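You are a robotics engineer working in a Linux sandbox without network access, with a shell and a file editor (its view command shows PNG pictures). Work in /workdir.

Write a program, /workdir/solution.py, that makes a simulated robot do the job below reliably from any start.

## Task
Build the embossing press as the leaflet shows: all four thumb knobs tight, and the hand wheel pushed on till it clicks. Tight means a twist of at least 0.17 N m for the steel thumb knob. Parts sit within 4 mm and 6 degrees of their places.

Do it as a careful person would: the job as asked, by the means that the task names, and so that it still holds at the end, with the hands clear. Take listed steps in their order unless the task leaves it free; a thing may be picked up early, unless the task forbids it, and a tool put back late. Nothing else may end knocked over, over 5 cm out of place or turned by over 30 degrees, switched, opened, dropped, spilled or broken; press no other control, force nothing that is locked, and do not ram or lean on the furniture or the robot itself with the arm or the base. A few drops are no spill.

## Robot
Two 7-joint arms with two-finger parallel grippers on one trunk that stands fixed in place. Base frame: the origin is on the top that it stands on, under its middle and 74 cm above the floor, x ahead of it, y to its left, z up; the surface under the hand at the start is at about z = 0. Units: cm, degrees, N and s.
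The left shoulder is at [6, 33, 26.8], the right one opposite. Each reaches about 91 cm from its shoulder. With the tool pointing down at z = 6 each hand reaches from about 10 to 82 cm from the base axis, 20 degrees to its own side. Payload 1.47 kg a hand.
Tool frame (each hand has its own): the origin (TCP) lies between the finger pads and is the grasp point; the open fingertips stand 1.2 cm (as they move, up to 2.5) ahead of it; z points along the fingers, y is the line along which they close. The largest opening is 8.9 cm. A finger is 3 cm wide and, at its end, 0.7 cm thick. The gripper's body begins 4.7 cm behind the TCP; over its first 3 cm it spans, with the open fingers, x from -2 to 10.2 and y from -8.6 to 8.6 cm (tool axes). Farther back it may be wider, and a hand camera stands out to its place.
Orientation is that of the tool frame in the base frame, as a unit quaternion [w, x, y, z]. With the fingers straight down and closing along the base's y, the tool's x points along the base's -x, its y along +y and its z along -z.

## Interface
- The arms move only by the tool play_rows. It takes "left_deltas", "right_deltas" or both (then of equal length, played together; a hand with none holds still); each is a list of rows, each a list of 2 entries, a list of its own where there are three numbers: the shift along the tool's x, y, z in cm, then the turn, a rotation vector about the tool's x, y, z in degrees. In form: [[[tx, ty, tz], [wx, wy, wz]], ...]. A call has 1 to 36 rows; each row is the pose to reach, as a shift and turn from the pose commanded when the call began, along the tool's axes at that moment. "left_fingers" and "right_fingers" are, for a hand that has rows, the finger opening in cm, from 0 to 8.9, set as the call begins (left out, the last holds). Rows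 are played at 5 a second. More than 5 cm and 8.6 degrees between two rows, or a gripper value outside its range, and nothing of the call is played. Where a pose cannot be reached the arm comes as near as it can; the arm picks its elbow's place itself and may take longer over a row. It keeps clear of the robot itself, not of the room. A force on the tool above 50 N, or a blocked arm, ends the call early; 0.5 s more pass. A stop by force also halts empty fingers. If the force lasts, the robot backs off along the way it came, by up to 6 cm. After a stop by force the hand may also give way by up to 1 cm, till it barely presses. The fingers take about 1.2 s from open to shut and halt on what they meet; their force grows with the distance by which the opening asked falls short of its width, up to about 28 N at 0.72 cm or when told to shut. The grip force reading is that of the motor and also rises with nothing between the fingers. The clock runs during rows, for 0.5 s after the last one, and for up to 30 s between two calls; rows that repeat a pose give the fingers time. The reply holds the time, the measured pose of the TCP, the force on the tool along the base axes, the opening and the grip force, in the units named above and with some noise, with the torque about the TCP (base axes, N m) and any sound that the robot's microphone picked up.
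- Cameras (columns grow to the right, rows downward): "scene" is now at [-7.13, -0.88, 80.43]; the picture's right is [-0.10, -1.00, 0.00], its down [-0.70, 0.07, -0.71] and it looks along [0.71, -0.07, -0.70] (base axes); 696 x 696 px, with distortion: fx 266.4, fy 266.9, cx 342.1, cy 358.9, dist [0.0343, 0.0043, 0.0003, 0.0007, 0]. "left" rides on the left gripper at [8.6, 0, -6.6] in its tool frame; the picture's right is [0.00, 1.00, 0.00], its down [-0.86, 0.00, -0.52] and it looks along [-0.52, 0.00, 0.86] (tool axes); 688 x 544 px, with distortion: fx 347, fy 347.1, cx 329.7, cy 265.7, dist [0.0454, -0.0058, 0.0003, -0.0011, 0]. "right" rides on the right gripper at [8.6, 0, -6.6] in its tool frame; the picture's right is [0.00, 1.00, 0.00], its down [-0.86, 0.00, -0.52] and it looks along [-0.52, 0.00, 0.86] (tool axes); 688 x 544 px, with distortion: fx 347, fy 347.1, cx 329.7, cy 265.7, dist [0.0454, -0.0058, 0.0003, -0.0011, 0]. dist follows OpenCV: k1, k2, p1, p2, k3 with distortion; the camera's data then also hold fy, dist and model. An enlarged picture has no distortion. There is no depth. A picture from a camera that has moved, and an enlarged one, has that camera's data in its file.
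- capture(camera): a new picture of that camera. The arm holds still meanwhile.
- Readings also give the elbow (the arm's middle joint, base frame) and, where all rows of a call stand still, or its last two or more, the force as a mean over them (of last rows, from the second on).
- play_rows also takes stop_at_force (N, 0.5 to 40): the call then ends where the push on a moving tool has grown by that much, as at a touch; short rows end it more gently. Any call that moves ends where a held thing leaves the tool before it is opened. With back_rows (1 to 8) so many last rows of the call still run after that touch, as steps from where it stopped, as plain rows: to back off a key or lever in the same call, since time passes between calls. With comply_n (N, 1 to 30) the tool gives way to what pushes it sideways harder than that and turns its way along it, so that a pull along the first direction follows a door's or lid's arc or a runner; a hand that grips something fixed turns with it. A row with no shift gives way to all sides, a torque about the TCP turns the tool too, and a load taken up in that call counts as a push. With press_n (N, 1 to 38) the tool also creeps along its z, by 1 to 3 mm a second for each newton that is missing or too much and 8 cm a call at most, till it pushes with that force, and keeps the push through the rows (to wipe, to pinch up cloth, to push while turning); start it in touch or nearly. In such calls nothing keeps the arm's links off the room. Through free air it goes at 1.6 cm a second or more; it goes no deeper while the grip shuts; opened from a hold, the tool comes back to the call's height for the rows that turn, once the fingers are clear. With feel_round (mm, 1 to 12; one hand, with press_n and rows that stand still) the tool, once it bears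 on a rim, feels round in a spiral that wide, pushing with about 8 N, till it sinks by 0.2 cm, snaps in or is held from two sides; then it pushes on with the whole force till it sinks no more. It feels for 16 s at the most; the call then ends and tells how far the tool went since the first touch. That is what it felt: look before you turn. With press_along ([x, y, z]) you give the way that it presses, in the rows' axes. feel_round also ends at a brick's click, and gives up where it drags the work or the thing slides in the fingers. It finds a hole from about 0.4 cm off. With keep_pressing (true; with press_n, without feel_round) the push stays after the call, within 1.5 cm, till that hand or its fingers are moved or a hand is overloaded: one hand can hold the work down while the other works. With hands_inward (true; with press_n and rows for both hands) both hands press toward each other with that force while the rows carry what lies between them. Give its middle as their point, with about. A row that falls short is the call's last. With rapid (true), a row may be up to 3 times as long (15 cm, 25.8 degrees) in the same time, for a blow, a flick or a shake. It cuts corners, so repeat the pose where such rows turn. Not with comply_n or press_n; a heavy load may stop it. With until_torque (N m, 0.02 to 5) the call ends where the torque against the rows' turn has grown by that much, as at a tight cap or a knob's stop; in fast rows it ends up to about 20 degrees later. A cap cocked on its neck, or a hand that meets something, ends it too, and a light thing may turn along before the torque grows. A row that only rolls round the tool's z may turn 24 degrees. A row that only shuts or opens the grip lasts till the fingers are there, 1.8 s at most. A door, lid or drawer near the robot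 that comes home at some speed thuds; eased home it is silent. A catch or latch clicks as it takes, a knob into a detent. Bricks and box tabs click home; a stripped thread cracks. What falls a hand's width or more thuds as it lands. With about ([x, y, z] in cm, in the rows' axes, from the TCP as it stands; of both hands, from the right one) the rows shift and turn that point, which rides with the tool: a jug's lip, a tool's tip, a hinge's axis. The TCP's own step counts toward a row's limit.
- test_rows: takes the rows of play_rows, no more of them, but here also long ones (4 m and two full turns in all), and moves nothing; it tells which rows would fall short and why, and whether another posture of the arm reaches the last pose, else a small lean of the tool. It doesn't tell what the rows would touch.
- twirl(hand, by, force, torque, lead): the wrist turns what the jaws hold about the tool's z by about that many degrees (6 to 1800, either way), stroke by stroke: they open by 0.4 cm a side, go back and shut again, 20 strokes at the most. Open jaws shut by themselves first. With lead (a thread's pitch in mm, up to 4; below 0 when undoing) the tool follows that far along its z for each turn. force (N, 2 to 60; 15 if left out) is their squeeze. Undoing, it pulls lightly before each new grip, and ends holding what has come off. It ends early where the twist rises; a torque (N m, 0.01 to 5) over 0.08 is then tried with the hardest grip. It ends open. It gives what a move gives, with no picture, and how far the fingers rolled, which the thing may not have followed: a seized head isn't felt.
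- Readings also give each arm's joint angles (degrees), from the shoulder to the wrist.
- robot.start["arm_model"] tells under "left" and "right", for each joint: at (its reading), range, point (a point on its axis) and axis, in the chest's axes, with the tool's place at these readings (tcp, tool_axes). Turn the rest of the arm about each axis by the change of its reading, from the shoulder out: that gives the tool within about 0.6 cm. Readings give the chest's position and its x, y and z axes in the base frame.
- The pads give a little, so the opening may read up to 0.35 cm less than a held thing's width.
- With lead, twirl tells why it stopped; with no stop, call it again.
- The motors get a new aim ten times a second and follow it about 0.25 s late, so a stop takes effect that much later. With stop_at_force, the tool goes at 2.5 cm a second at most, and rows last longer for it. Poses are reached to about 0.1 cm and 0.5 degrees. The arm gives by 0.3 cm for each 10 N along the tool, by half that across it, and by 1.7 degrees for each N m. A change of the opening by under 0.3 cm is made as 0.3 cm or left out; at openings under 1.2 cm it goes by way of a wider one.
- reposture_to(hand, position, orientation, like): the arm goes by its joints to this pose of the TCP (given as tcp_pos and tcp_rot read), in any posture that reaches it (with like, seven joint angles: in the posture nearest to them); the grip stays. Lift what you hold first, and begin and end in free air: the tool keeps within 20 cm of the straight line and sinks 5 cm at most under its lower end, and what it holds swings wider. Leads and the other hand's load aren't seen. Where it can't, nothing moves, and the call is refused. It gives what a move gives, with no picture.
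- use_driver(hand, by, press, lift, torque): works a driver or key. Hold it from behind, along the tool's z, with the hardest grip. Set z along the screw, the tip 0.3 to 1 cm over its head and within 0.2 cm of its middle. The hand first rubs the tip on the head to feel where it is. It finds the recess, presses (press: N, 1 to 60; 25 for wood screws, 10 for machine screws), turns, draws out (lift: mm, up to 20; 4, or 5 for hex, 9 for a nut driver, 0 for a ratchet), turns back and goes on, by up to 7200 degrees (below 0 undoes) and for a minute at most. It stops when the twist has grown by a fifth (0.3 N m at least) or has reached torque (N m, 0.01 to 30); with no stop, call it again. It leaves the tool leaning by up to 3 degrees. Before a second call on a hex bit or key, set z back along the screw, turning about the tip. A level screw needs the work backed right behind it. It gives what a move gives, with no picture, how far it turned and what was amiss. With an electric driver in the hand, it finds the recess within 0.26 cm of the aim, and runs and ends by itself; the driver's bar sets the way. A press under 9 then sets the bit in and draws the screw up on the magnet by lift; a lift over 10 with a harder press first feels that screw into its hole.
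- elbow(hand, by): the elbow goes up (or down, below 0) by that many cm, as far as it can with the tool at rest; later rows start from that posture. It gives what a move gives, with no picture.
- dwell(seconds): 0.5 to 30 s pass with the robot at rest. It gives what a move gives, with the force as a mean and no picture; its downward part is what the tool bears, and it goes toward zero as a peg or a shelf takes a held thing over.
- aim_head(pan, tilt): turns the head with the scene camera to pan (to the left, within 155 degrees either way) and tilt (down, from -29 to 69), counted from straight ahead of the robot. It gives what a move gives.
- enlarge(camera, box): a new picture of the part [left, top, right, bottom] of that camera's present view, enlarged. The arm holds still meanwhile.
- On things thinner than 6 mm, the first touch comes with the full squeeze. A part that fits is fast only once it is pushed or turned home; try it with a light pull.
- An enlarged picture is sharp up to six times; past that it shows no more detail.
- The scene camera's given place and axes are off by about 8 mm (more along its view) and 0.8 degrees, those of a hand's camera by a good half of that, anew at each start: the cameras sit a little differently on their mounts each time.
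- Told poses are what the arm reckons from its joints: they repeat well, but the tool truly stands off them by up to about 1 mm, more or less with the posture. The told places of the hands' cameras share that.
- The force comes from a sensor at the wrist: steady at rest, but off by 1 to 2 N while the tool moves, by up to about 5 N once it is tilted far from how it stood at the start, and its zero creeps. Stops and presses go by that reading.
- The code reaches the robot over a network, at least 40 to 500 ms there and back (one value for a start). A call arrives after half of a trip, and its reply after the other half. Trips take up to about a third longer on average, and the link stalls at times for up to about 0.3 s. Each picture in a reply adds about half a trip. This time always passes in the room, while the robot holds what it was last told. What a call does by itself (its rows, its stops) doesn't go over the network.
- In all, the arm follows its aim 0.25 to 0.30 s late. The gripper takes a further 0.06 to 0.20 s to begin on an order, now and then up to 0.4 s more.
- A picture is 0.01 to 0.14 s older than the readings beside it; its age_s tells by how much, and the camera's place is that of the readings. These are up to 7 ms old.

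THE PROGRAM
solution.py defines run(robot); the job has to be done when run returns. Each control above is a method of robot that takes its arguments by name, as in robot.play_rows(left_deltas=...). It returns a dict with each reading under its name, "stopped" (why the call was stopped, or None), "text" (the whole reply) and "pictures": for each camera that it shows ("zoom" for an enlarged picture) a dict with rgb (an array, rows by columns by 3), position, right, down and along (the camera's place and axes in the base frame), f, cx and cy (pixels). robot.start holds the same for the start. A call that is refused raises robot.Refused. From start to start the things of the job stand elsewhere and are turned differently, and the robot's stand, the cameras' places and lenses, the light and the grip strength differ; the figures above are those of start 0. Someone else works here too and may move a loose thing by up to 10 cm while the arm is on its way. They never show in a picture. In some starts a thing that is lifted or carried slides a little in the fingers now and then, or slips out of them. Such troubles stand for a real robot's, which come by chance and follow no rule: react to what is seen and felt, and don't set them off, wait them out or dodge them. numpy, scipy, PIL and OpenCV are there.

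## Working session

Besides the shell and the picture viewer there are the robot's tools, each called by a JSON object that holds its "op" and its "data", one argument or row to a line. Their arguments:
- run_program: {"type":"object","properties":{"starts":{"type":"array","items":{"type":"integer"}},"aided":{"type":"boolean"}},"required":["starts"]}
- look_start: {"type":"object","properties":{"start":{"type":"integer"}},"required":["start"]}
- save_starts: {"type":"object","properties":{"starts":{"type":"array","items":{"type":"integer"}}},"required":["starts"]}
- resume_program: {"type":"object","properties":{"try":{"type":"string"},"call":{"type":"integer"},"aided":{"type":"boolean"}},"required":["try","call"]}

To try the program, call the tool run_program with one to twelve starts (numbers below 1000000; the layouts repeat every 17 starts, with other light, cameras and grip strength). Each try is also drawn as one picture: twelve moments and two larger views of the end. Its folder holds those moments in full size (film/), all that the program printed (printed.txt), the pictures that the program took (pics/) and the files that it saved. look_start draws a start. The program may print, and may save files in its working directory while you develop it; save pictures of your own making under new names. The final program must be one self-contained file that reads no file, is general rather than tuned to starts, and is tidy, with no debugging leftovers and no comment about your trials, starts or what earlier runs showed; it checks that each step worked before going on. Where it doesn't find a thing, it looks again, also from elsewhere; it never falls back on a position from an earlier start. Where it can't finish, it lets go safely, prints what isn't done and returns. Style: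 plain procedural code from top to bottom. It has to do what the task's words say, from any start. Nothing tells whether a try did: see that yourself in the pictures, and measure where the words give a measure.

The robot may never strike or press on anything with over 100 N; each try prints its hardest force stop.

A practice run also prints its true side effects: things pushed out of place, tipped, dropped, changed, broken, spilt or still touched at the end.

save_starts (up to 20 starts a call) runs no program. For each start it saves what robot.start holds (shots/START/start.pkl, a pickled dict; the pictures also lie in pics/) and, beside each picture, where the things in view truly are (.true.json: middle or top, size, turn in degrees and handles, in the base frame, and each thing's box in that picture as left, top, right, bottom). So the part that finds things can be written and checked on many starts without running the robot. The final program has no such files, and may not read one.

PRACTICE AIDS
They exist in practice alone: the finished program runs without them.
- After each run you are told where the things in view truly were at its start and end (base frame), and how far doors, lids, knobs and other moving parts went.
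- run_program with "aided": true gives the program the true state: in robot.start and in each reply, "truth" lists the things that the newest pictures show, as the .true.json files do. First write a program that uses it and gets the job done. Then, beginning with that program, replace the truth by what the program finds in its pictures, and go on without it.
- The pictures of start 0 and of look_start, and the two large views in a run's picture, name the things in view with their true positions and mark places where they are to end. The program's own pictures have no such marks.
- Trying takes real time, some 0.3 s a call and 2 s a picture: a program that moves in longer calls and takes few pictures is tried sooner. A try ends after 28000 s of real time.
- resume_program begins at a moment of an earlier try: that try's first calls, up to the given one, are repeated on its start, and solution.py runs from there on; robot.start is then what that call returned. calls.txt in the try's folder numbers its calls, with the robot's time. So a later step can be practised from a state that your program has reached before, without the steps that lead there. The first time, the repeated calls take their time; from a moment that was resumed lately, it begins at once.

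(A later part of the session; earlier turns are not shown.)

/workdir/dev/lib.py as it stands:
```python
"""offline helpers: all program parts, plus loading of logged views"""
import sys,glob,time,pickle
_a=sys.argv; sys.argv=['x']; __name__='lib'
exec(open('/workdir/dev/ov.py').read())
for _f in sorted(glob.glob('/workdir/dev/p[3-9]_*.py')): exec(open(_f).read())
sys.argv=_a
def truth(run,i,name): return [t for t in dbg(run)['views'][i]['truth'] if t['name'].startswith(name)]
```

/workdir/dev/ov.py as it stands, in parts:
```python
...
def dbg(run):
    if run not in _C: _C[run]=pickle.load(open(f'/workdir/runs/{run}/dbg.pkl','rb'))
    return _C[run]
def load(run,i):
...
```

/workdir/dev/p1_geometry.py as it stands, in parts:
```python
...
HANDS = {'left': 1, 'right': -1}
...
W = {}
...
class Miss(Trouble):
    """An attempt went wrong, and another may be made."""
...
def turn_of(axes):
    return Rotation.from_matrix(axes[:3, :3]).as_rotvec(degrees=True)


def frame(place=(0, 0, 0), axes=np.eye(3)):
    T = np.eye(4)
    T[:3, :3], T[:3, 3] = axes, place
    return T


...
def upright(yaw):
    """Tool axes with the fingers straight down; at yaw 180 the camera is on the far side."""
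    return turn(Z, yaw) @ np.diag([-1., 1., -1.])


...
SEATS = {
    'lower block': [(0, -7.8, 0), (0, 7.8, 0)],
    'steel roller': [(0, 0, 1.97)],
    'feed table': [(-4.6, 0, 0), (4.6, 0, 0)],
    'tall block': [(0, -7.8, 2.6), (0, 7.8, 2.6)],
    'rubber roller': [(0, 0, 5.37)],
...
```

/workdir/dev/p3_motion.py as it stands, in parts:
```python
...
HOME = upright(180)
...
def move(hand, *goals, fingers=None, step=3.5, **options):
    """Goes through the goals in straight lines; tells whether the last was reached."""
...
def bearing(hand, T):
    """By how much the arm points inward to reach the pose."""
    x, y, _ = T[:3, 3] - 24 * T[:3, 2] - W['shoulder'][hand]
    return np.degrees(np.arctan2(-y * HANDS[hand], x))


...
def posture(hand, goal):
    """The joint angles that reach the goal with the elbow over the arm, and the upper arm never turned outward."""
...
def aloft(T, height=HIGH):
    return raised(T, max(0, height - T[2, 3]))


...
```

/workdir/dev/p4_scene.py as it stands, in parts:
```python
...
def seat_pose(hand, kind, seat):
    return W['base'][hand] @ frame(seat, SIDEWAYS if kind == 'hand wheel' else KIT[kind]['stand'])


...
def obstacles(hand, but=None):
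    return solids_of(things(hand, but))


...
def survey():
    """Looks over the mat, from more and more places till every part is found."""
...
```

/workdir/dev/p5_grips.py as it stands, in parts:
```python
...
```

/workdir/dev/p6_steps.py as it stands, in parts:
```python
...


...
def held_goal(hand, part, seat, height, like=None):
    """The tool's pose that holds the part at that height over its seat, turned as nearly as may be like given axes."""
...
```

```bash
        W['parts'] += [dict(kind='cradle', pose=resting('cradle', T[:3, :3] @ SIDEWAYS.T, apply(T, end * Z)), seat=None,
                            lost=False) for end in (-7.85, 7.85)]
    for kind, count in missing.items():
        W['parts'] += [dict(kind=kind, pose=frame((50, W['middle'], 0)), seat=None, lost=True) for _ in range(count)]


# ---------------------------------------------------------------- parts that were moved or have fallen

def look_round(place):
    """Close views of a place from above and from all sides."""
    hand = 'left' if place[1] > W['middle'] else 'right'
    take_turn(hand)
    x, y, views = np.clip(place[0], 35, 60), W['middle'] + np.clip(place[1] - W['middle'], -42, 40), []
    for shift, lean, yaw in ((-6, -18, 0), (0, 0, 100), (0, 0, 20), (0, 0, -60), (0, 0, -140)):
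        if swing(hand, frame((x + shift, y, 21), turn(Y, lean) @ upright(180 + yaw * HANDS[hand]))):
            if opening(hand) < 8.5:
                set_fingers(hand, 8.9)
            views.append(look(hand))
    if not views:
        raise Trouble(f'the {hand} arm does not move')
    return hand, views


def all_in_place(hand, views, but=None):
    """Checks the loose parts that the views show well; those that are gone count as lost."""
    gone = []
    for part in W['parts']:
        kind, T = part['kind'], part['pose']
        if kind in SEATS and part is not but and part['seat'] is None and not (part['lost'] or part.get('fresh')):
            cover, points = obstacles(hand, part), apply(T, KIT[kind]['skin'])
            good = [view for view in views if norm(view['camera'][:3, 3] - T[:3, 3]) < 32
                    and in_sight(view, points, cover).mean() > .8]
            if good:
                there, share = fit(good, kind, T, ON_MAT, .35, cover)
                gone += [part] * int(share < .4 or gap(there, T)[0] > .6)
    for part in gone:
        part['lost'] = True
    return not gone


def spot(hand, views, part, place):
    """The likeliest pose of a lost part: where it was or belongs, else anywhere on the mat or beside it."""
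    kind, known, found = part['kind'], things(hand), []
    hints = [part['pose']] + [seat_pose(hand, kind, seat) for seat in free_seats(kind)]
    for on_mat in (None, True, False):
        guesses = hints if on_mat is None else guess_poses(views, kind, place, known, on_mat)
        if guesses:
            T, share = locate(views, kind, guesses, solids_of(known) + [W['board']])
            found.append((T, (share - .1 * (kind == 'thumb knob')) * (overlap(kind, T, solids_of(known)) < .6)))
            if found[-1][1] > .7:
                break
    return max(found, key=lambda t: t[1])


def note(hand, part, T):
    """Notes where a part was seen; on its seat it counts as mounted, a knob or the wheel only when made fast."""
    kind = part['kind']
    lowest = apply(T, KIT[kind]['skin'])[:, 2].min()
    for floor in (0, MAT_Z):
        if abs(lowest - floor) < .25:
            axes = turn(Z, np.degrees(np.arctan2(T[1, 0], T[0, 0]))) if angle(T[:3, 2], Z) < 4 else T[:3, :3]
            T = resting(kind, axes, middle_of(kind, T), floor)
    part.update(pose=T, lost=False, fresh=True)
    for seat in free_seats(kind):
        if alike(kind, T, seat_pose(hand, kind, seat), .35, 5) and part.get('fast', kind not in FASTENED):
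            part['seat'] = seat


def find(part):
    """Looks for a lost part where it was last, then ever farther from there."""
    kind, last = part['kind'], middle_of(part['kind'], part['pose'])[:2]
    tiles = [np.array([x, W['middle'] + y]) for x in (38, 56) for y in (-44, -22, 0, 22, 44)]
    places = [last] + sorted(tiles, key=lambda tile: norm(tile - last))
    for _ in range(len(places) + 3):
        place = places.pop(0) if places else last
        hand, views = look_round(place)
        all_in_place(hand, views)
        T, share = spot(hand, views, part, place)
        if share > .45 and norm(middle_of(kind, T)[:2] - place) > 9:
            part['pose'] = T
            places.insert(0, middle_of(kind, T)[:2])
        elif share > .6:
            return note(hand, part, T)
    raise Trouble(f'the {kind} was not found')


E
cat > p5_grips.py <<'E'
# ---------------------------------------------------------------- choosing how to hold a part

# How a part is held for mounting, as it stands: the middle of the fingertips, the tool's yaws, the part's width there,
# and how much wider the fingers are to go round it and to let it go.
GRIPS = {
    'lower block': ((0, 0, 1.7), [0], 2.2, 2., 1.),
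    'steel roller': ((0, -1, -.9), [90, 270], 2.8, 1.8, 1.),
    'feed table': ((0, 0, 2.7), [90], 5.6, 2., .5),
    'tall block': ((0, 0, 1.9), [0], 2.2, 2., 1.),
    'rubber roller': ((0, -2, -.9), [90, 270], 2.8, 1.8, 1.),
    'pressure block': ((0, 0, .3), [90], 7.2, 1.6, 1.),
    'bridge': ((0, 0, 1.4), [90], 2., 2.4, 1.5),
    'thumb knob': ((0, 0, .55), [0], 2.42, 1.6, .8),
    'gear guard': ((0, -.5, 6), [90, 270], 5.2, 2., .6),
    'hand wheel': ((0, 0, 1.3), [0], 5.56, 2., 1.5),
}
ROUND = [turn(Z, a) @ X for a in range(0, 360, 30)]


def block_pinches(height):
    return ([((0, 0, height / 2), X, 7.2)] + [((x, 0, height / 2), Y, 2.2) for x in (0, -2.4, 2.4)]
            + [((x, 0, height / 2), Z, height) for x in (-2, 2)])


# Where else a part may be pinched, to turn it upright or to move it: the middle, the line of closing and the width.
PINCHES = {
    'lower block': block_pinches(2.6),
    'steel roller': [((0, 0, z), way, 2.8) for z in (-1, -4, 2) for way in ROUND[:6]],
    'feed table': [((0, y, 3.3), X, 5.6) for y in (0, -3.5, 3.5)] + [((0, y, 1.2), X, 2) for y in (0, -2.8, 2.8)]
                  + [((0, 0, 1.2), Y, 8)] + [((x, y, 4.1), Y, .6) for x in (0, -1.5, 1.5) for y in (-5.5, 5.5)],
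    'tall block': block_pinches(3.4),
    'rubber roller': [((0, 0, z), way, 2.8) for z in (-1, -4, 2) for way in ROUND[:6]],
    'pressure block': block_pinches(1.2),
    'bridge': [((0, y, 2.3), X, 2) for y in (0, -2.5, 2.5)] + [((0, 0, 2.3), Y, 7.9)]
              + [((0, y, .4), X, 7.2) for y in (0, -6, 6)],
    'thumb knob': [((0, 0, 1.15), way, 2.42) for way in ROUND[:6]] + [((0, 0, .85), Z, 1.7)],
    'gear guard': [((0, 0, z), X, 5.2) for z in (4, 6.5, 1.5)] + [((x, 0, z), Y, 2.8) for x in (-2, 2) for z in (4, 6.5)],
    'hand wheel': [((0, 0, 2.1), way, 5.56) for way in ROUND[:6]] + [((0, 0, 1.45), Z, 2.9)],
}

# How a part can lie: which way of its own points down, from how far off it settles so, and how good that is.
BLOCK_RESTS = [(-Z, 20, 2), (Y, 20, 1), (-Y, 20, 1), (Z, 5, 0)]
RESTS = {
    'lower block': BLOCK_RESTS,
    'steel roller': [(way, 15, 2) for way in ROUND],
    'feed table': [(-Z, 10, 2), (Z, 5, 0)] + [(.865 * way - .502 * Z, 35, 1) for way in ROUND[::3]],
    'tall block': BLOCK_RESTS,
    'rubber roller': [(way, 15, 2) for way in ROUND],
    'pressure block': [(-Z, 30, 2), (Z, 30, 2), (Y, 5, 0), (-Y, 5, 0)],
    'bridge': [(-Z, 40, 2)],
    'thumb knob': [(-Z, 20, 2), (Z, 5, 0)] + [(way, 15, 1) for way in ROUND],
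    'gear guard': [(-Z, 6, 2)] + [(way, 30, 1) for way in ROUND[::3]],
    'hand wheel': [(-Z, 20, 2), (Z, 5, 0)] + [(way, 8, 1) for way in ROUND],
}


def clearance(T, width, solids, shifts=(0 * Z,)):
    """The least room, up to 1 cm, round the hand at the pose and shifted from there."""
    least, middles = 1., np.array([F[:3, 3] for _, F, _ in solids])
    for shift in shifts:
        there = frame(shift) @ T
        close = distance(middles, moved(there, gripper(width))) < [norm(half) + 1 for _, _, half in solids]
        points = apply(there, hand_skin(round(width, 1)))
        least = min(least, distance(points, [solid for solid, is_close in zip(solids, close) if is_close]).min())
        if least < 0:
            break
    return least


def room_for(T, width, wide, solids):
    """The room round the hand as it comes along its axis with the fingers wide, shuts them and rises."""
    if any(near(T, blocked, .6, 12) for blocked in W['blocked']) or clearance(T, width + .3, solids) < .08:
        return 0.
    back = -T[:3, 2]
    shifts = [way * back for way in (0, 1.5, 3, 5, 6.5)] + [6.5 * back + 3 * Z, 6.5 * back + 7 * Z]
    return clearance(T, wide, solids, shifts)


def reachable(hand, T):
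    """Whether the arm gets to the pose and over it, off its joints' ends and with the forearm off the fences."""
    model = W['arms'][hand]
    low, high = np.transpose(model['range'])
    for goal in (T, aloft(T)):
        joints = posture(hand, goal)
        elbow, wrist = (apply(arm_links(hand, joints)[k], model['point'][k]) for k in (3, 5))
        if not (near(arm_pose(hand, joints), goal, .5, 2) and (abs(joints - (low + high) / 2) < (high - low) / 2 - 12).all()
                and joints[5] > 10 and distance(np.linspace(elbow, wrist), W['fences']).min() > 7):
            return False
    return True


def hands_for(part):
    return sorted(HANDS, key=lambda hand: HANDS[hand] * (W['middle'] - part['pose'][1, 3]))


def awkward(T):
    return angle(T[:3, 2], -Z) / 30 + norm(turn_of(T[:3, :3] @ HOME.T)) / 400


def mounting_grip(part, seat):
    """The grip for mounting with the most room for the fingers and the easiest pose of the wrist, if there is one."""
    kind, options, solids = part['kind'], [], obstacles('left') + W['fences']
    tips, yaws, width, wider, looser = GRIPS[kind]
    for spin in range(0, 360, max(10, KIT[kind]['repeat'])):
        for yaw in yaws:
            T = part['pose'] @ frame(axes=turn(Z, spin) @ KIT[kind]['stand'].T)
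            T = T @ frame(tips + fingertip(width) * Z, upright(yaw))
            for extra in (wider, wider / 2) if angle(T[:3, 2], -Z) < 62 else ():
                room = room_for(T, width, width + extra, solids)
                merit = min(room, .8) + .3 * extra / wider - awkward(T) - .02 * np.sign(seat[1] or 1) * T[1, 0]
                if room > .2:
                    options.append((merit - (kind == 'gear guard' and yaw == 270), T, extra))
    for hand in ['left'] if kind == 'hand wheel' else hands_for(part):
        for _, T, extra in sorted(options, key=lambda t: -t[0]):
            if reachable(hand, T):
                return dict(hand=hand, held=inv(T) @ part['pose'], width=width, wide=width + extra, loose=width + looser)
    return None


def ways_to_rest(kind, held, width):
    """How a part held so can be set on the mat: (merit, the tool's tilt and height), the best first."""
    found, points, hand_points = [], apply(held, KIT[kind]['skin']), hand_skin(round(width + .3, 1))
    for down, tolerance, rank in RESTS[kind]:
        down = held[:3, :3] @ down
        axis = np.cross(Z, down) + 1e-9
        for lean in (0, tolerance / 2, tolerance):
            tilt = max(0, angle(down, Z) - lean)
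            if tilt < 66:
                axes = HOME @ turn(axis / norm(axis), -tilt)
                height = -(points @ axes[2]).min()
                if height + (hand_points @ axes[2]).min() > .2:
                    found.append((10 * rank - lean / 20 - tilt / 40, frame((MAT_Z + height) * Z, axes)))
    return sorted(found, key=lambda t: -t[0])


def free_place(hand, part, held, width, T):
    """Turns and shifts the tool's pose T to where the part that it holds has the most room on the mat, if anywhere."""
    _, board, half = W['board']
    places = apply(board, [(x, y, 0) for x in spread(half[0] - 4, 2) for y in spread(half[1] - 4, 2)]) * (1, 1, 0)
    places = places[(places[:, 1] - W['middle']) * HANDS[hand] > -12]
    points, solids, options = KIT[part['kind']]['skin'], obstacles(hand, part), []
    points = points[::len(points) // 80 + 1]
    for yaw in range(-135, 180, 45):
        turned = frame(axes=turn(Z, yaw)) @ T
        turned = frame(-middle_of(part['kind'], turned @ held) * (1, 1, 0)) @ turned
        spread_out = (places[:, None] + apply(turned @ held, points)).reshape(-1, 3)
        rooms = distance(spread_out, solids).reshape(len(places), -1).min(1)
        rooms *= (distance(spread_out * (1, 1, 0), [W['board']]) < 0).reshape(len(places), -1).all(1)
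        merits = np.minimum(rooms, 6) - norm(places - (48, W['middle'] + 20 * HANDS[hand], 0), axis=1) / 25 - abs(yaw) / 200
        options += [(merits[k], frame(places[k]) @ turned) for k in np.argsort(-merits)[:12] if rooms[k] > 1.2]
    unreachable = []
    for _, goal in sorted(options, key=lambda t: -t[0]):
        shifts = [0 * Z, 3 * Z, 7 * Z, -3 * goal[:3, 2], -6 * goal[:3, 2]]
        if not any(near(goal, other, 10, 5) for other in unreachable) and clearance(goal, width + 1, solids + W['fences'][2:], shifts) > .6:
            if reachable(hand, goal):
                return goal
            unreachable.append(goal)
    return None


def resting_place(hand, part, held, width):
    """The tool's pose that sets the part down as well as may be, if there is one."""
    for _, T in ways_to_rest(part['kind'], held, width)[:4]:
        goal = free_place(hand, part, held, width, T)
        if goal is not None:
            return goal
    return None


def pinches(part):
    """The tool's poses and widths that pinch the part from above without touching the table or the mat, with a merit."""
    for middle, way, width in PINCHES[part['kind']]:
        middle, way = apply(part['pose'], middle), part['pose'][:3, :3] @ way
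        for y in (way, -way) if abs(way[2]) < .8 else ():
            for lean in range(-60, 61, 10):
                z = turn(y, lean) @ (y * y[2] - Z) / norm(y[:2])
                for side in (0, -.6, .6, -1.1, 1.1):
                    for depth in (1.6, 1., .6, .3):
                        T = frame(middle, np.stack([np.cross(y, z), y, z], 1)) @ frame((side, 0, depth - fingertip(width)))
                        tips = apply(T, [(a, b * (width / 2 + .7), fingertip(width)) for a in (-1.5, 1.5) for b in (-1, 1)])
                        if distance(tips, W['fences']).min() > .08 and z[2] < -.45:
                            yield min(depth, 1) - abs(side) / 3 - norm(middle - middle_of(part['kind'], part['pose'])) / 8, T, width


def turning_grip(part):
    """The grip from which the part can be set down in a free place most nearly upright, if there is one."""
    options, solids = [], obstacles('left') + W['fences']
    for merit, T, width in pinches(part):
        rests = ways_to_rest(part['kind'], inv(T) @ part['pose'], width)
        if rests:
            options.append((merit + rests[0][0] - awkward(T), T, width, rests[0][1]))
    failed = []
    for _, T, width, rest in sorted(options, key=lambda t: -t[0]):
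        held, wide = inv(T) @ part['pose'], min(width + 1.4, 8.9)
        if not any(near(T, other, 3, 4) for other in failed) and room_for(T, width, wide, solids) > .2:
            for hand in hands_for(part):
                if reachable(hand, T) and free_place(hand, part, held, width, rest) is not None:
                    return dict(hand=hand, held=held, width=width, wide=wide, loose=min(width + 1, 8.9))
            failed.append(T)
    return None


E
git mv -f p5_steps.py p6_steps.py 2>/dev/null || rm p5_steps.py
cat > p6_steps.py <<'E'
# ---------------------------------------------------------------- picking up and setting down

def hand_pose(part):
    """Where the tool is when it holds the part as it lies."""
    return part['pose'] @ inv(part['held'])


def holding(hand, part):
    return loaded(hand) and abs(opening(hand) - part['width'] + .15) < .45


def take(hand, part):
    """Shuts the fingers on the part, after a look from nearby and another from the last place; tells whether it is held."""
    kind, trusted = part['kind'], part.pop('fresh', False)
    if not reach(hand, hand_pose(part) @ frame(-6.5 * Z), part['wide']):
        W['blocked'].append(hand_pose(part))
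        return False
    view, cover = look(hand), obstacles(hand, part)
    T, share = fit([view], kind, part['pose'], ON_MAT, .25 if trusted else .5, cover)
    if share > .55:
        part['pose'] = T
    if not (share > .55 or trusted) or not all_in_place(hand, [view], part):
        return False
    goal = hand_pose(part)
    move(hand, goal @ frame(-4.5 * Z))
    if feel(hand, goal, 5):
        W['blocked'].append(goal)
    else:
        T, share = fit([look(hand)], kind, part['pose'], ON_MAT, .35, cover)
        if trusted or (share > .5 and alike(kind, T, part['pose'], .3, 6)):
            set_fingers(hand, part['width'] - .9)
            if holding(hand, part):
                return True
            W['blocked'].append(goal)
            set_fingers(hand, part['wide'])
    move(hand, goal @ frame(-6.5 * Z), step=1.5)
    return False


def lift(hand, part):
    """Lifts the part gently off what it lies on; gives the TCP's height at which it clears the press."""
    if not rise(hand, 3, step=1, stop_at_force=12):
        raise Miss('the part is stuck')
    lowest = apply(part['held'], KIT[part['kind']]['skin']) @ np.c_[Z, -W['aim'][hand][2, :3]]
    return W['base'][hand][2, 3] + POST_TOP + 2.5 + max(2.5, lowest.max())


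def see_in_hand(hand, part, view):
    """Measures how the part lies in the fingers; tells whether it was seen there."""
    T, cover = view['tool'], obstacles(hand, part)
    pose, share = fit([view], part['kind'], T @ part['held'], (.03, .03, .005, .05, .05, .3), .17, cover, T[:3, :3])
    slides = [(0, 0, 0)] + [(x, z, 0) for x, z in ((.6, 0), (-.6, 0), (0, .6), (0, 1.2))]
    for x, z, tilt in slides + [(0, 0, tilt) for tilt in (-12, 12, -25, 25)]:
        start = T @ frame((x, 0, z), turn(Y, tilt)) @ part['held']
        other, better = fit([view], part['kind'], start, (.5, .05, .5, 1, 10, 1), .35, cover, T[:3, :3])
        if better > share + .08:
            pose, share = other, better
        if share > .7:
            break
    if share > .45:
        part['held'] = inv(T) @ pose
    return share > .45


def release(hand, part):
    """Opens the fingers and draws back; the part counts as lost till it is seen again."""
    part.update(pose=tool(hand) @ part['held'], lost=True)
    set_fingers(hand, part['loose'])
    move(hand, W['aim'][hand] @ frame((-7 if W['aim'][hand][2, 2] < -.9 else -5) * Z), step=1.5)


def set_down(hand, part):
    """Puts the held part on a free place of the mat, as nearly upright as the grip allows, or else back where it lay."""
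    lift(hand, part)
    height = HIGH + max(0, norm(apply(part['held'], KIT[part['kind']]['skin']), axis=1).max() - 4)
    move(hand, aloft(W['aim'][hand], height))
    see_in_hand(hand, part, look(hand))
    goal = resting_place(hand, part, part['held'], part['width'])
    goal = hand_pose(part) if goal is None else goal
    if not (swing(hand, aloft(goal, height), height) and move(hand, raised(goal, 4))):
        raise Miss('the place to set the part down was not reached')
    feel(hand, raised(goal, -.8), 4, [(0, 1.4)])
    release(hand, part)


def clear_hand(hand, part):
    """Empties the hand after an attempt that went wrong."""
    for _ in range(2):
        W['aim'][hand] = tool(hand)
        if loaded(hand) and not part['lost']:
            try:
                set_down(hand, part)
            except Miss as miss:
                print(f"{part['kind']}: {miss}")
    if not part['lost']:
        W['aim'][hand] = tool(hand)
        if loaded(hand):
            feel(hand, raised(tool(hand), -tool(hand)[2, 3]), 4)
        release(hand, part)


# ---------------------------------------------------------------- mounting

# How far over its seat a part first meets what guides it, and how far over it the fingers have to stop.
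ENTRY = {'lower block': 9.5, 'steel roller': 2.1, 'feed table': 1.6, 'tall block': 6.9, 'rubber roller': 2.1,
         'pressure block': 3.5, 'bridge': 2.3, 'thumb knob': 1.5, 'gear guard': 1.6, 'hand wheel': 1.25}
STOP = {'lower block': .75, 'feed table': .6, 'thumb knob': .9}
LEVEL = SIDEWAYS @ upright(90) @ turn(Z, -30)


def way_in(kind):
    """The line along which a part goes onto its seat, in the frame of the press's base."""
    return Y if kind == 'hand wheel' else Z


def over_seat(hand, kind, seat, T):
    """How far out along its way in the pose is, and how far beside that line."""
    offset = apply(inv(W['base'][hand]), T[:3, 3]) - seat
    return offset @ way_in(kind), norm(np.cross(offset, way_in(kind)))


def height_over(hand, part, seat):
    return over_seat(hand, part['kind'], seat, tool(hand) @ part['held'])[0]


def started(hand, part, seat):
    """Whether a knob or the wheel already sits on the end of its post or shaft."""
    out, beside = over_seat(hand, part['kind'], seat, part['pose'])
    askew = angle(part['pose'][:3, 2], way_in(part['kind']))
    return part['kind'] in FASTENED and out < ENTRY[part['kind']] - .1 and beside < .35 and askew < 6


def held_goal(hand, part, seat, height, like=None):
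    """The tool's pose that holds the part at that height over its seat, turned as nearly as may be like given axes."""
    kind, like = part['kind'], W['aim'][hand][:3, :3] if like is None else like
    past_gears = -.4 * Y * (kind == 'gear guard' and height > ENTRY[kind] + .45)
    S = seat_pose(hand, kind, seat + height * way_in(kind) + past_gears)
    spins = range(0, 360, KIT[kind]['repeat'] if KIT[kind]['repeat'] > 30 else 1)
    return max((S @ frame(axes=turn(Z, spin)) @ inv(part['held']) for spin in spins),
               key=lambda T: np.trace(T[:3, :3].T @ like))


def line_up(hand, part, seat, heights):
    """Brings the held part nearer to its seat, measuring it and the base at each height."""
    kind = part['kind']
    for height in heights:
        if not move(hand, held_goal(hand, part, seat, height)):
            raise Miss('the way to the seat is blocked')
        view = look(hand)
        if not holding(hand, part) or not see_in_hand(hand, part, view):
            raise Miss('the part is not in the fingers as it was taken')
        cover = solids_of(things(hand, part)[1:] + [(kind, view['tool'] @ part['held'])])
        W['base'][hand] = fit([view], 'base', W['base'][hand], (.03, .03, .003, .001, .001, .02), .17, cover)[0]
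        last = held_goal(hand, part, seat, STOP.get(kind, 0))
        askew = kind in FASTENED and angle(part['held'][:3, 2], -Z) > 5
        if askew or clearance(last, part['loose'], obstacles(hand, part) + W['fences']) < -.15:
            raise Miss('the part has slid too far in the fingers')


def lower(hand, part, seat, touch=6):
    """Lowers the part onto what guides it and on to its seat, feeling round where it catches."""
    entry, stop = ENTRY[part['kind']], STOP.get(part['kind'], 0)
    end = stop or -.3
    move(hand, held_goal(hand, part, seat, entry + .4))
    feel(hand, held_goal(hand, part, seat, end), touch, [(0, .8), (entry - end - .4, 99)])
    for _ in range(3):
        if height_over(hand, part, seat) > stop + .25:
            press(hand, 6, feel_round=2, press_along=(-W['aim'][hand][2, :3]).tolist())
    return height_over(hand, part, seat) < stop + .25


def check_seat(hand, part, seat):
    """Looks whether the part that was let go sits on its seat; in doubt it stays lost, for a closer look."""
    kind, view, cover = part['kind'], look(hand), obstacles(hand, part)
    place = seat_pose(hand, kind, seat)[:3, 3]
    fits = [fit([view], kind, frame(place + out * way_in(kind), part['pose'][:3, :3]), (.08, .08, .08, .5, .5, 20), .17,
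                cover, part['pose'][:3, :3]) for out in (0, .5, 1)]
    T, share = fits[0]
    if share > .45 and share > max(other for _, other in fits[1:]):
        note(hand, part, T)


def slide_on(hand, part, seat):
    """Sets the part over its posts or pins, or into its notches."""
    entry, height = ENTRY[part['kind']], lift(hand, part)
    if not travel(hand, held_goal(hand, part, seat, entry + 2.5, HOME + .3 * W['aim'][hand][:3, :3]), height):
        raise Miss('the way to the press is blocked')
    for heights in ((entry + 2.5, entry + .5), (entry + .5,), (entry + .5,)):
        line_up(hand, part, seat, heights)
        if lower(hand, part, seat):
            release(hand, part)
            return check_seat(hand, part, seat)
        rise(hand, entry + .5 - height_over(hand, part, seat), step=1)
    raise Miss('the part does not go down')


def start_thread(hand, part, seat):
    """Turns the knob on under a light push till it holds against a light pull."""
    for _ in range(3):
        way = 120 + HANDS[hand] * reading(hand, 'joint angles')[6]
        roll = [[[0, 0, 0], [0, 0, a]] for a in np.linspace(0, max(way, 10), 21)[1:]]
        act('play_rows', press_n=4, comply_n=2, about=part['held'][:3, 3].tolist(), **{hand + '_deltas': roll})
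        W['aim'][hand] = tool(hand)
        if feel(hand, raised(tool(hand), .5), 4, [(0, 9)]):
            return
        if not lower(hand, part, seat, 4):
            break
        set_fingers(hand, part['loose'])
        play(hand, [W['aim'][hand] @ frame(axes=turn(Z, a)) for a in np.linspace(0, -240, 31)[1:]])
        set_fingers(hand, part['width'] - .9)
    raise Miss('the thread does not catch')


def screw_on(hand, part, seat):
    """Sets the knob on its post, starts its thread, takes a new grip right over the post and twirls it tight."""
    if not started(hand, part, seat):
        height = lift(hand, part)
        like = upright(min(330, 310 - HANDS[hand] * bearing(hand, seat_pose(hand, 'thumb knob', seat) @ frame(axes=HOME))))
        if not travel(hand, held_goal(hand, part, seat, 4, like), height):
            raise Miss('the way to the press is blocked')
        line_up(hand, part, seat, (4, 2))
        if not lower(hand, part, seat, 4):
            raise Miss('the knob does not go onto its post')
    start_thread(hand, part, seat)
    height, tips = height_over(hand, part, seat), GRIPS['thumb knob'][0][2] + fingertip(part['width'])
    set_fingers(hand, part['loose'])
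    part['held'] = frame(tips * Z, HOME)
    move(hand, held_goal(hand, part, seat, height), step=1)
    mind_elbow(hand)
    for _ in range(5):
        part['fast'] = 'torque asked' in act('twirl', hand=hand, by=1440, force=15, torque=.25, lead=1.25)['text']
        W['aim'][hand] = tool(hand)
        if part['fast'] or height_over(hand, part, seat) < -.4:
            break
    release(hand, part)
    check_seat(hand, part, seat)


def push_on(hand, part, seat):
    """Pushes the hand wheel onto the end of the rubber roller till it clicks."""
    lift(hand, part)
    if not swing(hand, raised(held_goal(hand, part, seat, 4.5, LEVEL), 12)):
        raise Miss('the way to the press is blocked')
    line_up(hand, part, seat, (4.5, 1.8))
    W['clicked'] = False
    feel(hand, held_goal(hand, part, seat, 0), 6, [(0, 9)])
    press(hand, 16, comply_n=4)
    if height_over(hand, part, seat) > .8:
        press(hand, 16, feel_round=3)
    if height_over(hand, part, seat) > .8:
        move(hand, W['aim'][hand] @ frame(-3 * Z), step=1)
        raise Miss('the wheel does not go onto the shaft')
    if not W['clicked']:
        press(hand, 38, comply_n=4)
    part['fast'] = W['clicked']
    release(hand, part)
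    check_seat(hand, part, seat)


def push_home(hand, part, seat):
    """Pushes the wheel that sits loosely on the shaft home with the shut fingers."""
    goal = frame(seat_pose(hand, 'hand wheel', seat + (2.9 + fingertip(1.5)) * Y)[:3, 3], LEVEL)
    part['lost'] = True
    if reach(hand, goal @ frame(-3.5 * Z), 1.5):
        feel(hand, goal, 5, [(0, 9)])
        press(hand, 38)
        part.update(fast=True, pose=frame(-over_seat(hand, 'hand wheel', seat, part['pose'])[0] * Y) @ part['pose'])
        move(hand, goal @ frame(-3.5 * Z), step=1)


# ---------------------------------------------------------------- the job

def plan(kind, seat):
    """The next part to take and the grip for it: to mount it, else to turn it upright or to make room round it."""
    loose = [part for part in W['parts'] if part['seat'] is None and part['kind'] in SEATS]
    target = seat_pose('left', kind, seat)[:3, 3]
    for wanted in sorted((p for p in loose if p['kind'] == kind), key=lambda p: norm(p['pose'][:3, 3] - target)):
        grip = mounting_grip(wanted, seat)
        if grip:
            return wanted, grip, True
        points = apply(wanted['pose'], KIT[kind]['skin'])
        gaps = [distance(points, solids_of([(p['kind'], p['pose'])])).min() - 9 * (p is wanted) for p in loose]
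        for k in np.argsort(gaps)[:4]:
            grip = gaps[k] < 6 and turning_grip(loose[k])
            if grip:
                return loose[k], grip, False
    raise Trouble(f'the {kind} lies where it cannot be gripped')


def attempt(kind, seat):
    """One try at a step, or at what has to come before it."""
    for part in W['parts']:
        if part['kind'] == kind == 'hand wheel' and started('left', part, seat):
            return push_home('left', part, seat)
    part, grip, to_mount = plan(kind, seat)
    part.update(grip)
    hand = part['hand']
    try:
        if not take(hand, part):
            part['lost'] = True
        elif to_mount:
            {'thumb knob': screw_on, 'hand wheel': push_on}.get(kind, slide_on)(hand, part, seat)
        else:
            set_down(hand, part)
    except Miss as miss:
        print(f"{part['kind']}: {miss}")
        clear_hand(hand, part)


def find_lost():
    while any(part['lost'] for part in W['parts']):
        find(next(part for part in W['parts'] if part['lost']))


def build():
    for kind, seats in SEATS.items():
        for seat in seats:
            find_lost()
            for _ in range(10):
                if seat in free_seats(kind):
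                    attempt(kind, seat)
                    find_lost()
            if seat in free_seats(kind):
                raise Trouble(f'the {kind} does not go on')


def run(robot):
    start = robot.start
    W.update(robot=robot, reading=start, mount={hand: np.zeros(7) for hand in HANDS}, mat={}, parts=[], blocked=[],
             clicked=False, middle=0, arms=start['arm_model'], chest=frame(start['chest position'], np.transpose(start['chest axes'])))
    W['shoulder'] = {hand: apply(W['chest'], W['arms'][hand]['point'][0]) for hand in HANDS}
    W['aim'] = {hand: tool(hand) for hand in HANDS}
    try:
        find_base()
        for hand in HANDS:
            calibrate(hand)
        survey()
        build()
        print('The press is built.')
    except Trouble as trouble:
        print(f'Stopped: {trouble}. Not mounted:', ', '.join(kind for kind in SEATS for _ in free_seats(kind)))
    for hand in HANDS:
        park(hand)
E
python3 - <<'E'
s=open('/workdir/dev/p1_geometry.py').read()
s=s.replace("""    'hand wheel': [(0, 9.1, 5.37)],
}
""","""    'hand wheel': [(0, 9.1, 5.37)],
}
FASTENED = ('thumb knob', 'hand wheel')
""")
open('/workdir/dev/p1_geometry.py','w').write(s)
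E
ls p*; python3 mk.py final; python3 -m pyflakes ../solution.py 2>&1 | head
```

```text
p1_geometry.py
p2_vision.py
p3_motion.py
p4_scene.py
p5_grips.py
p6_steps.py
1606 lines
python3.13: No module named pyflakes
```

```bash
cd /workdir/dev
python3 - <<'E'
s=open('p6_steps.py').read()
s=s.replace("""    if not (share > .55 or trusted) or not all_in_place(hand, [view], part):
        return False
""","""    elif trusted and share < .25:
        W['blocked'].append(hand_pose(part))
    if share < (.25 if trusted else .55) or not all_in_place(hand, [view], part):
        return False
""")
s=s.replace("""    move(hand, aloft(W['aim'][hand], height))
""","""    if not move(hand, aloft(W['aim'][hand], height), stop_at_force=12):
        raise Miss('the part is stuck')
""")
open('p6_steps.py','w').write(s)
E
cat >> lib.py <<'E'
def setup(run):
    """W as after calibration, with the survey redone from the logged views"""
    D=dbg(run); W.update(pickle.loads(D['states'][0][1])); n=D['states'][0][0]
    ids=[i for i in sorted(D['views']) if i<=n and D['views'][i]['tool'][2,3]>31.5 and D['views'][i]['tool'][2,3]<32.5]
    views=[load(run,i) for i in ids]; it=iter(views)
    g=globals(); keep=g['reach'],g['look']; g['reach']=lambda *a:True; g['look']=lambda h:next(it)
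    W['blocked']=[]
    try: survey()
    finally: g['reach'],g['look']=keep
    return views
E
cat > n1.py <<'E'
exec(open('/workdir/dev/lib.py').read())
for run in sys.argv[1:]:
    vs=setup(run); _,b,h=W['board']
    print(run,len(vs),'middle',round(W['middle'],1),'board',(b[:3,3]-h-(0,W['middle'],0))[:2],(b[:3,3]+h-(0,W['middle'],0))[:2],sum(p['lost'] for p in W['parts']),flush=True)
    if run[-2:] not in ('17','22','26'): continue
    for kind,seats in SEATS.items():
        for seat in seats:
            t=time.time(); part,grip,ok=plan(kind,seat); t=time.time()-t; part.update(grip); hand=part['hand']; T=hand_pose(part)
            W['aim'][hand]=T
            like=LEVEL if kind=='hand wheel' else upright(min(330, 310 - HANDS[hand] * bearing(hand, seat_pose(hand, 'thumb knob', seat) @ frame(axes=HOME)))) if kind=='thumb knob' else HOME+.3*T[:3,:3]
            G=held_goal(hand,part,seat,STOP.get(kind,0),like)
            print(f"  {kind:15} {ok} {hand:5} rel {turn_of(T[:3,:3]@HOME.T).round()} wide {part['wide']:.1f} room {room_for(T,part['width'],part['wide'],obstacles('left')+W['fences']):.2f} j {posture(hand,T).round()} seat: rel {turn_of(G[:3,:3]@HOME.T).round()} clear {clearance(G,part['loose'],obstacles(hand,part)+W['fences']):.2f} j {posture(hand,G).round()} {t:.1f}s")
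            part['seat']=seat
E
python3 n1.py 015_start17 015_start22 015_start26 2>&1 | cut -c1-230; python3 n1.py 015_start18 015_start29 015_start30 016_start34 016_start35 016_start36 016_start38 016_start43 016_start46 2>&1 | tail -12
```

```text
015_start17 2 middle 3.1 board [ 30.73 -40.97] [62.32 38.62] 0
  lower block     True right rel [ 0.  0. -0.] wide 4.2 room 1.00 j [ 19.  23.   0. 117.   0.  40.  19.] seat: rel [-0. -0. -0.] clear 0.38 j [ 39.  11.  -0. 131.   0.  38.  39.] 0.1s
  lower block     True left  rel [0. 0. 0.] wide 4.2 room 1.00 j [ 14.  21.   0. 120.  -0.  39.  14.] seat: rel [-0. -0.  0.] clear 0.38 j [ 32.   5.  -0. 139.  -0.  36.  32.] 0.1s
  steel roller    True right rel [ -0.  -0. -90.] wide 4.6 room 0.90 j [ 11.   4.   0. 146.   0.  31. 101.] seat: rel [ -0.  -0. -90.] clear 0.99 j [ 45.  20.  -0. 121.   0.  39. 135.] 0.7s
  feed table      True left  rel [ -0.  -0. -90.] wide 7.6 room 1.00 j [ 25.  29.  -0. 106.   0.  45. -65.] seat: rel [  0.  -0. -90.] clear 0.26 j [ 44.   6.   0. 137.  -0.  37. -46.] 0.1s
  feed table      True right rel [  0.   0. -90.] wide 7.6 room 1.00 j [ 28.  32.   0. 101.   0.  47. 118.] seat: rel [ -0.  -0. -90.] clear 0.26 j [ 42.  24.   0. 111.   0.  45. 132.] 0.1s
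  tall block      True right rel [-0.  0.  0.] wide 4.2 room 1.00 j [ 12.  20.   0. 121.  -0.  39.  12.] seat: rel [-0. -0. -0.] clear 0.71 j [ 39.   8.  -0. 130.   0.  41.  39.] 0.1s
  tall block      True left  rel [0. 0. 0.] wide 4.2 room 1.00 j [  8.  19.  -0. 123.   0.  38.   8.] seat: rel [-0. -0.  0.] clear 0.71 j [ 32.   2.   0. 138.  -0.  39.  32.] 0.1s
  rubber roller   True right rel [ -0.  -0. -90.] wide 4.6 room 0.90 j [ 12.  -8.   0. 160.   0.  28. 102.] seat: rel [ -0.  -0. -90.] clear 1.00 j [ 44.  15.   0. 122.   0.  43. 134.] 0.6s
  pressure block  True right rel [ 0. -0. 90.] wide 8.8 room 0.75 j [  8.  22.  -3. 124.   2.  35. -86.] seat: rel [-0.  0. 90.] clear 0.80 j [ 39.   7.  -0. 130.   0.  43. -51.] 0.1s
  pressure block  True left  rel [ -0.  -0. -90.] wide 8.8 room 0.75 j [  8.  22.  -7. 124.   5.  35. -93.] seat: rel [  0.  -0. -90.] clear 0.80 j [ 32.   1.   0. 138.  -0.  41. -58.] 0.1s
  bridge          True left  rel [ -0.   0. -90.] wide 4.4 room 0.75 j [ 14. -10.  -0. 162.  -0.  28. -76.] seat: rel [  0.  -0. -90.] clear 1.00 j [ 40.   5.   0. 126.  -0.  48. -50.] 0.1s
  thumb knob      True left  rel [-0.  0.  9.] wide 4.0 room 0.55 j [ 20.  10.   0. 139.   0.  31.  30.] seat: rel [-0. -0. 81.] clear 1.00 j [ 49.  11.   0. 118.  -0.  51. 130.] 0.4s
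  thumb knob      True left  rel [-0.  0. -8.] wide 4.0 room 0.55 j [ 13.   8.  -0. 143.   0.  30.   5.] seat: rel [-0. -0. 85.] clear 1.00 j [ 45.  17.  -0. 109.  -0.  54. 130.] 0.4s
  thumb knob      True left  rel [ 0.  0. -6.] wide 4.0 room 0.55 j [  8.   6.  -3. 145.   1.  29.  -1.] seat: rel [-0. -0. 96.] clear 1.00 j [ 34.  -8.   0. 140.  -0.  48. 130.] 0.4s
  thumb knob      True left  rel [  0.   0. -16.] wide 4.0 room 0.55 j [  8.   6. -11. 145.   3.  29. -21.] seat: rel [ -0.  -0. 100.] clear 1.00 j [ 30.   0.  -0. 131.  -0.  49. 130.] 0.4s
  gear guard      True right rel [  0.   0. -90.] wide 7.2 room 1.00 j [  8.  14. -11. 122.   4.  44.  84.] seat: rel [ -0.  -0. -90.] clear 0.43 j [ 35.   4.   0. 134.   0.  42. 126.] 0.1s
  hand wheel      True left  rel [  0.   0. -15.] wide 7.6 room 1.00 j [  8.  21. -14. 123.   8.  37. -26.] seat: rel [-81. -47. -47.] clear 0.76 j [   8.   37.  -20.  134.   84.  103. -141.] 0.3s
015_start22 2 middle -6.7 board [ 30.72 -41.19] [62.36 38.48] 0
  lower block     True right rel [0. 0. 0.] wide 4.2 room 1.00 j [  8.  20.  -1. 122.   0.  38.   7.] seat: rel [ 0. -0. -0.] clear 0.38 j [ 27.   2.   0. 143.   0.  35.  27.] 0.1s
  lower block     True left  rel [-0.  0.  0.] wide 4.2 room 1.00 j [ 25.  26.   0. 112.   0.  42.  25.] seat: rel [-0. -0.  0.] clear 0.38 j [ 42.  14.  -0. 126.  -0.  39.  42.] 0.1s
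  steel roller    True right rel [ -0.  -0. -90.] wide 4.6 room 0.90 j [  8.   3. -12. 147.   1.  30.  85.] seat: rel [  0.  -0. -90.] clear 0.99 j [ 35.  10.   0. 136.   0.  34. 125.] 0.6s
  feed table      True left  rel [ -0.  -0. -90.] wide 7.6 room 1.00 j [ 33.  38.  -0.  92.   0.  50. -57.] seat: rel [  0.  -0. -90.] clear 0.26 j [ 52.  18.  -0. 120.  -0.  42. -38.] 0.1s
  feed table      True right rel [ -0.  -0. -90.] wide 7.6 room 1.00 j [ 19.  26.   0. 111.  -0.  43. 109.] seat: rel [  0.  -0. -90.] clear 0.26 j [ 33.  14.  -0. 125.  -0.  40. 123.] 0.1s
  tall block      True right rel [-0.  0.  0.] wide 4.2 room 1.00 j [  8.  19.  -8. 123.   4.  38.  -3.] seat: rel [ 0. -0. -0.] clear 0.71 j [ 27.  -1.  -0. 142.   0.  39.  27.] 0.1s
  tall block      True left  rel [0. 0. 0.] wide 4.2 room 1.00 j [ 19.  23.   0. 118.  -0.  40.  19.] seat: rel [-0. -0.  0.] clear 0.71 j [ 42.  12.   0. 125.  -0.  43.  42.] 0.1s
  rubber roller   True right rel [ -0.  -0. -90.] wide 4.6 room 0.90 j [  8.  -9. -15. 160.  -5.  29.  87.] seat: rel [  0.  -0. -90.] clear 1.00 j [ 34.   4.  -0. 136.   0.  40. 124.] 0.6s
  pressure block  True right rel [ 0. -0. 90.] wide 8.8 room 0.75 j [   8.   23.  -15.  123.   10.   35. -103.] seat: rel [-0. -0. 90.] clear 0.80 j [ 27.  -2.  -0. 141.   0.  41. -63.] 0.1s
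  pressure block  True left  rel [ -0.  -0. -90.] wide 8.8 room 0.75 j [ 12.  23.  -0. 122.   0.  35. -78.] seat: rel [  0.  -0. -90.] clear 0.80 j [ 42.  11.  -0. 125.  -0.  44. -48.] 0.1s
  bridge          True left  rel [ -0.   0. -90.] wide 4.4 room 0.75 j [ 30.  -3.   0. 154.   0.  29. -60.] seat: rel [  0.  -0. -90.] clear 1.00 j [ 48.  17.   0. 110.  -0.  52. -42.] 0.1s
  thumb knob      True left  rel [-0.  0. 10.] wide 4.0 room 0.55 j [ 32.  16.   0. 130.   0.  34.  42.] seat: rel [-0. -0. 75.] clear 1.00 j [ 55.  25.  -0.  97.  -0.  58. 130.] 0.5s
  thumb knob      True left  rel [-0. -0. 11.] wide 4.0 room 0.55 j [ 26.  12.  -0. 136.  -0.  32.  36.] seat: rel [-0. -0. 79.] clear 1.00 j [ 51.  31.   0.  88.  -0.  61. 130.] 0.4s
  thumb knob      True left  rel [ 0.  0. -9.] wide 4.0 room 0.55 j [ 19.   9.  -0. 140.  -0.  30.   9.] seat: rel [-0. -0. 86.] clear 1.00 j [ 44.   4.  -0. 127.  -0.  49. 130.] 0.5s
  thumb knob      True left  rel [ 0. -0. -2.] wide 4.0 room 0.55 j [ 11.   7.   0. 143.  -0.  29.   8.] seat: rel [-0. -0. 90.] clear 1.00 j [ 40.  10.   0. 118.  -0.  51. 130.] 0.4s
  gear guard      True right rel [  0.  -0. -89.] wide 7.2 room 1.00 j [  8.  18. -23. 119.  10.  45.  68.] seat: rel [  0.  -0. -90.] clear 0.43 j [ 23.  -5.  -0. 144.   0.  41. 113.] 0.1s
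  hand wheel      True left  rel [  0.   0. -15.] wide 7.6 room 1.00 j [  8.  20.  -2. 124.   1.  37. -10.] seat: rel [-81. -47. -47.] clear 0.76 j [   8.   34.   -4.  136.   95.   91. -140.] 0.3s
015_start26 2 middle 12.8 board [ 30.64 -40.64] [62.35 38.99] 0
  lower block     True right rel [ 0. -0. -0.] wide 4.2 room 1.00 j [ 28.  29.   0. 107.   0.  44.  29.] seat: rel [-0.  0. -0.] clear 0.38 j [ 47.  21.  -0. 116.   0.  43.  47.] 0.1s
  lower block     True left  rel [-0.  0.  0.] wide 4.2 room 1.00 j [  8.  19.  -5. 124.   3.  38.   1.] seat: rel [-0. -0.  0.] clear 0.38 j [ 19.  -2.   0. 148.   0.  34.  19.] 0.1s
  steel roller    True right rel [ -0.  -0. -90.] wide 4.6 room 0.90 j [ 25.   8.   0. 140.  -0.  32. 115.] seat: rel [ -0.  -0. -90.] clear 0.99 j [ 52.  31.   0. 103.   0.  46. 142.] 0.6s
  feed table      True left  rel [ -0.  -0. -90.] wide 7.6 room 1.00 j [ 15.  24.   0. 114.   0.  42. -75.] seat: rel [ -0.  -0. -90.] clear 0.26 j [ 33.  -4.  -0. 149.   0.  35. -57.] 0.1s
  feed table      True right rel [ -0.   0. -90.] wide 7.6 room 1.00 j [ 36.  42.  -0.  84.   0.  54. 126.] seat: rel [ -0.  -0. -90.] clear 0.26 j [ 49.  36.  -0.  91.   0.  53. 139.] 0.1s
  tall block      True right rel [-0. -0.  0.] wide 4.2 room 1.00 j [ 23.  25.   0. 114.  -0.  41.  22.] seat: rel [-0.  0. -0.] clear 0.71 j [ 47.  19.   0. 115.   0.  46.  47.] 0.1s
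  tall block      True left  rel [-0.  0.  0.] wide 4.2 room 1.00 j [  8.  19. -12. 123.   6.  38.  -9.] seat: rel [-0. -0.  0.] clear 0.71 j [ 19.  -5.   0. 147.   0.  38.  19.] 0.1s
  rubber roller   True right rel [ -0.  -0. -90.] wide 4.6 room 0.90 j [ 28.  -2.  -0. 153.  -0.  29. 118.] seat: rel [ -0.  -0. -90.] clear 1.00 j [ 51.  27.   0. 104.   0.  50. 141.] 0.6s
  pressure block  True right rel [ 0. -0. 90.] wide 8.8 room 0.75 j [ 16.  25.   0. 119.   0.  36. -74.] seat: rel [-0.  0. 90.] clear 0.80 j [ 47.  18.   0. 114.   0.  47. -43.] 0.1s
  pressure block  True left  rel [ -0.  -0. -90.] wide 8.8 room 0.75 j [   8.   24.  -19.  122.   13.   36. -110.] seat: rel [ -0.  -0. -90.] clear 0.80 j [ 19.  -7.   0. 146.   0.  40. -71.] 0.1s
  bridge          True left  rel [ -0.   0. -90.] wide 4.4 room 0.75 j [  8. -12. -14. 163.  -6.  29. -90.] seat: rel [ -0.  -0. -90.] clear 1.00 j [ 29.  -5.   0. 138.   0.  46. -61.] 0.1s
  thumb knob      True left  rel [-0. -0. 14.] wide 4.0 room 0.55 j [  8.   7.  -1. 144.   0.  29.  20.] seat: rel [-0.  0. 90.] clear 1.00 j [ 40.  -1.  -0. 133.   0.  48. 130.] 0.4s
  thumb knob      True left  rel [-0. -0. -8.] wide 4.0 room 0.55 j [  8.   6.  -9. 145.   2.  29. -12.] seat: rel [-0.  0. 94.] clear 1.00 j [ 36.   6.   0. 124.   0.  50. 130.] 0.4s
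  thumb knob      True left  rel [-0. -0. -9.] wide 4.0 room 0.55 j [  8.   7. -17. 144.   4.  30. -22.] seat: rel [ -0.   0. 110.] clear 1.00 j [ 20. -17.   0. 148.  -0.  48. 130.] 0.4s
  thumb knob      True left  rel [-0.  0. -3.] wide 4.0 room 0.55 j [  8.  10. -25. 141.   8.  30. -26.] seat: rel [ -0.   0. 112.] clear 1.00 j [ 18.  -7.   0. 139.   0.  48. 130.] 0.4s
  gear guard      True right rel [  0.   0. -89.] wide 7.2 room 1.00 j [  9.  15.  -0. 121.   0.  44.  98.] seat: rel [ -0.  -0. -90.] clear 0.43 j [ 45.  14.   0. 120.  -0.  46. 135.] 0.1s
  hand wheel      True left  rel [  0.   0. -15.] wide 7.6 room 1.00 j [  8.  25. -26. 118.  17.  40. -43.] seat: rel [-81. -47. -47.] clear 0.76 j [   8.   46.  -36.  127.   76.  118. -144.] 0.3s
Traceback (most recent call last):
  File "/workdir/dev/n1.py", line 3, in <module>
    vs=setup(run); _,b,h=W['board']
  File "<string>", line 15, in setup
  File "<string>", line 109, in survey
  File "<string>", line 13, in <lambda>
StopIteration
```

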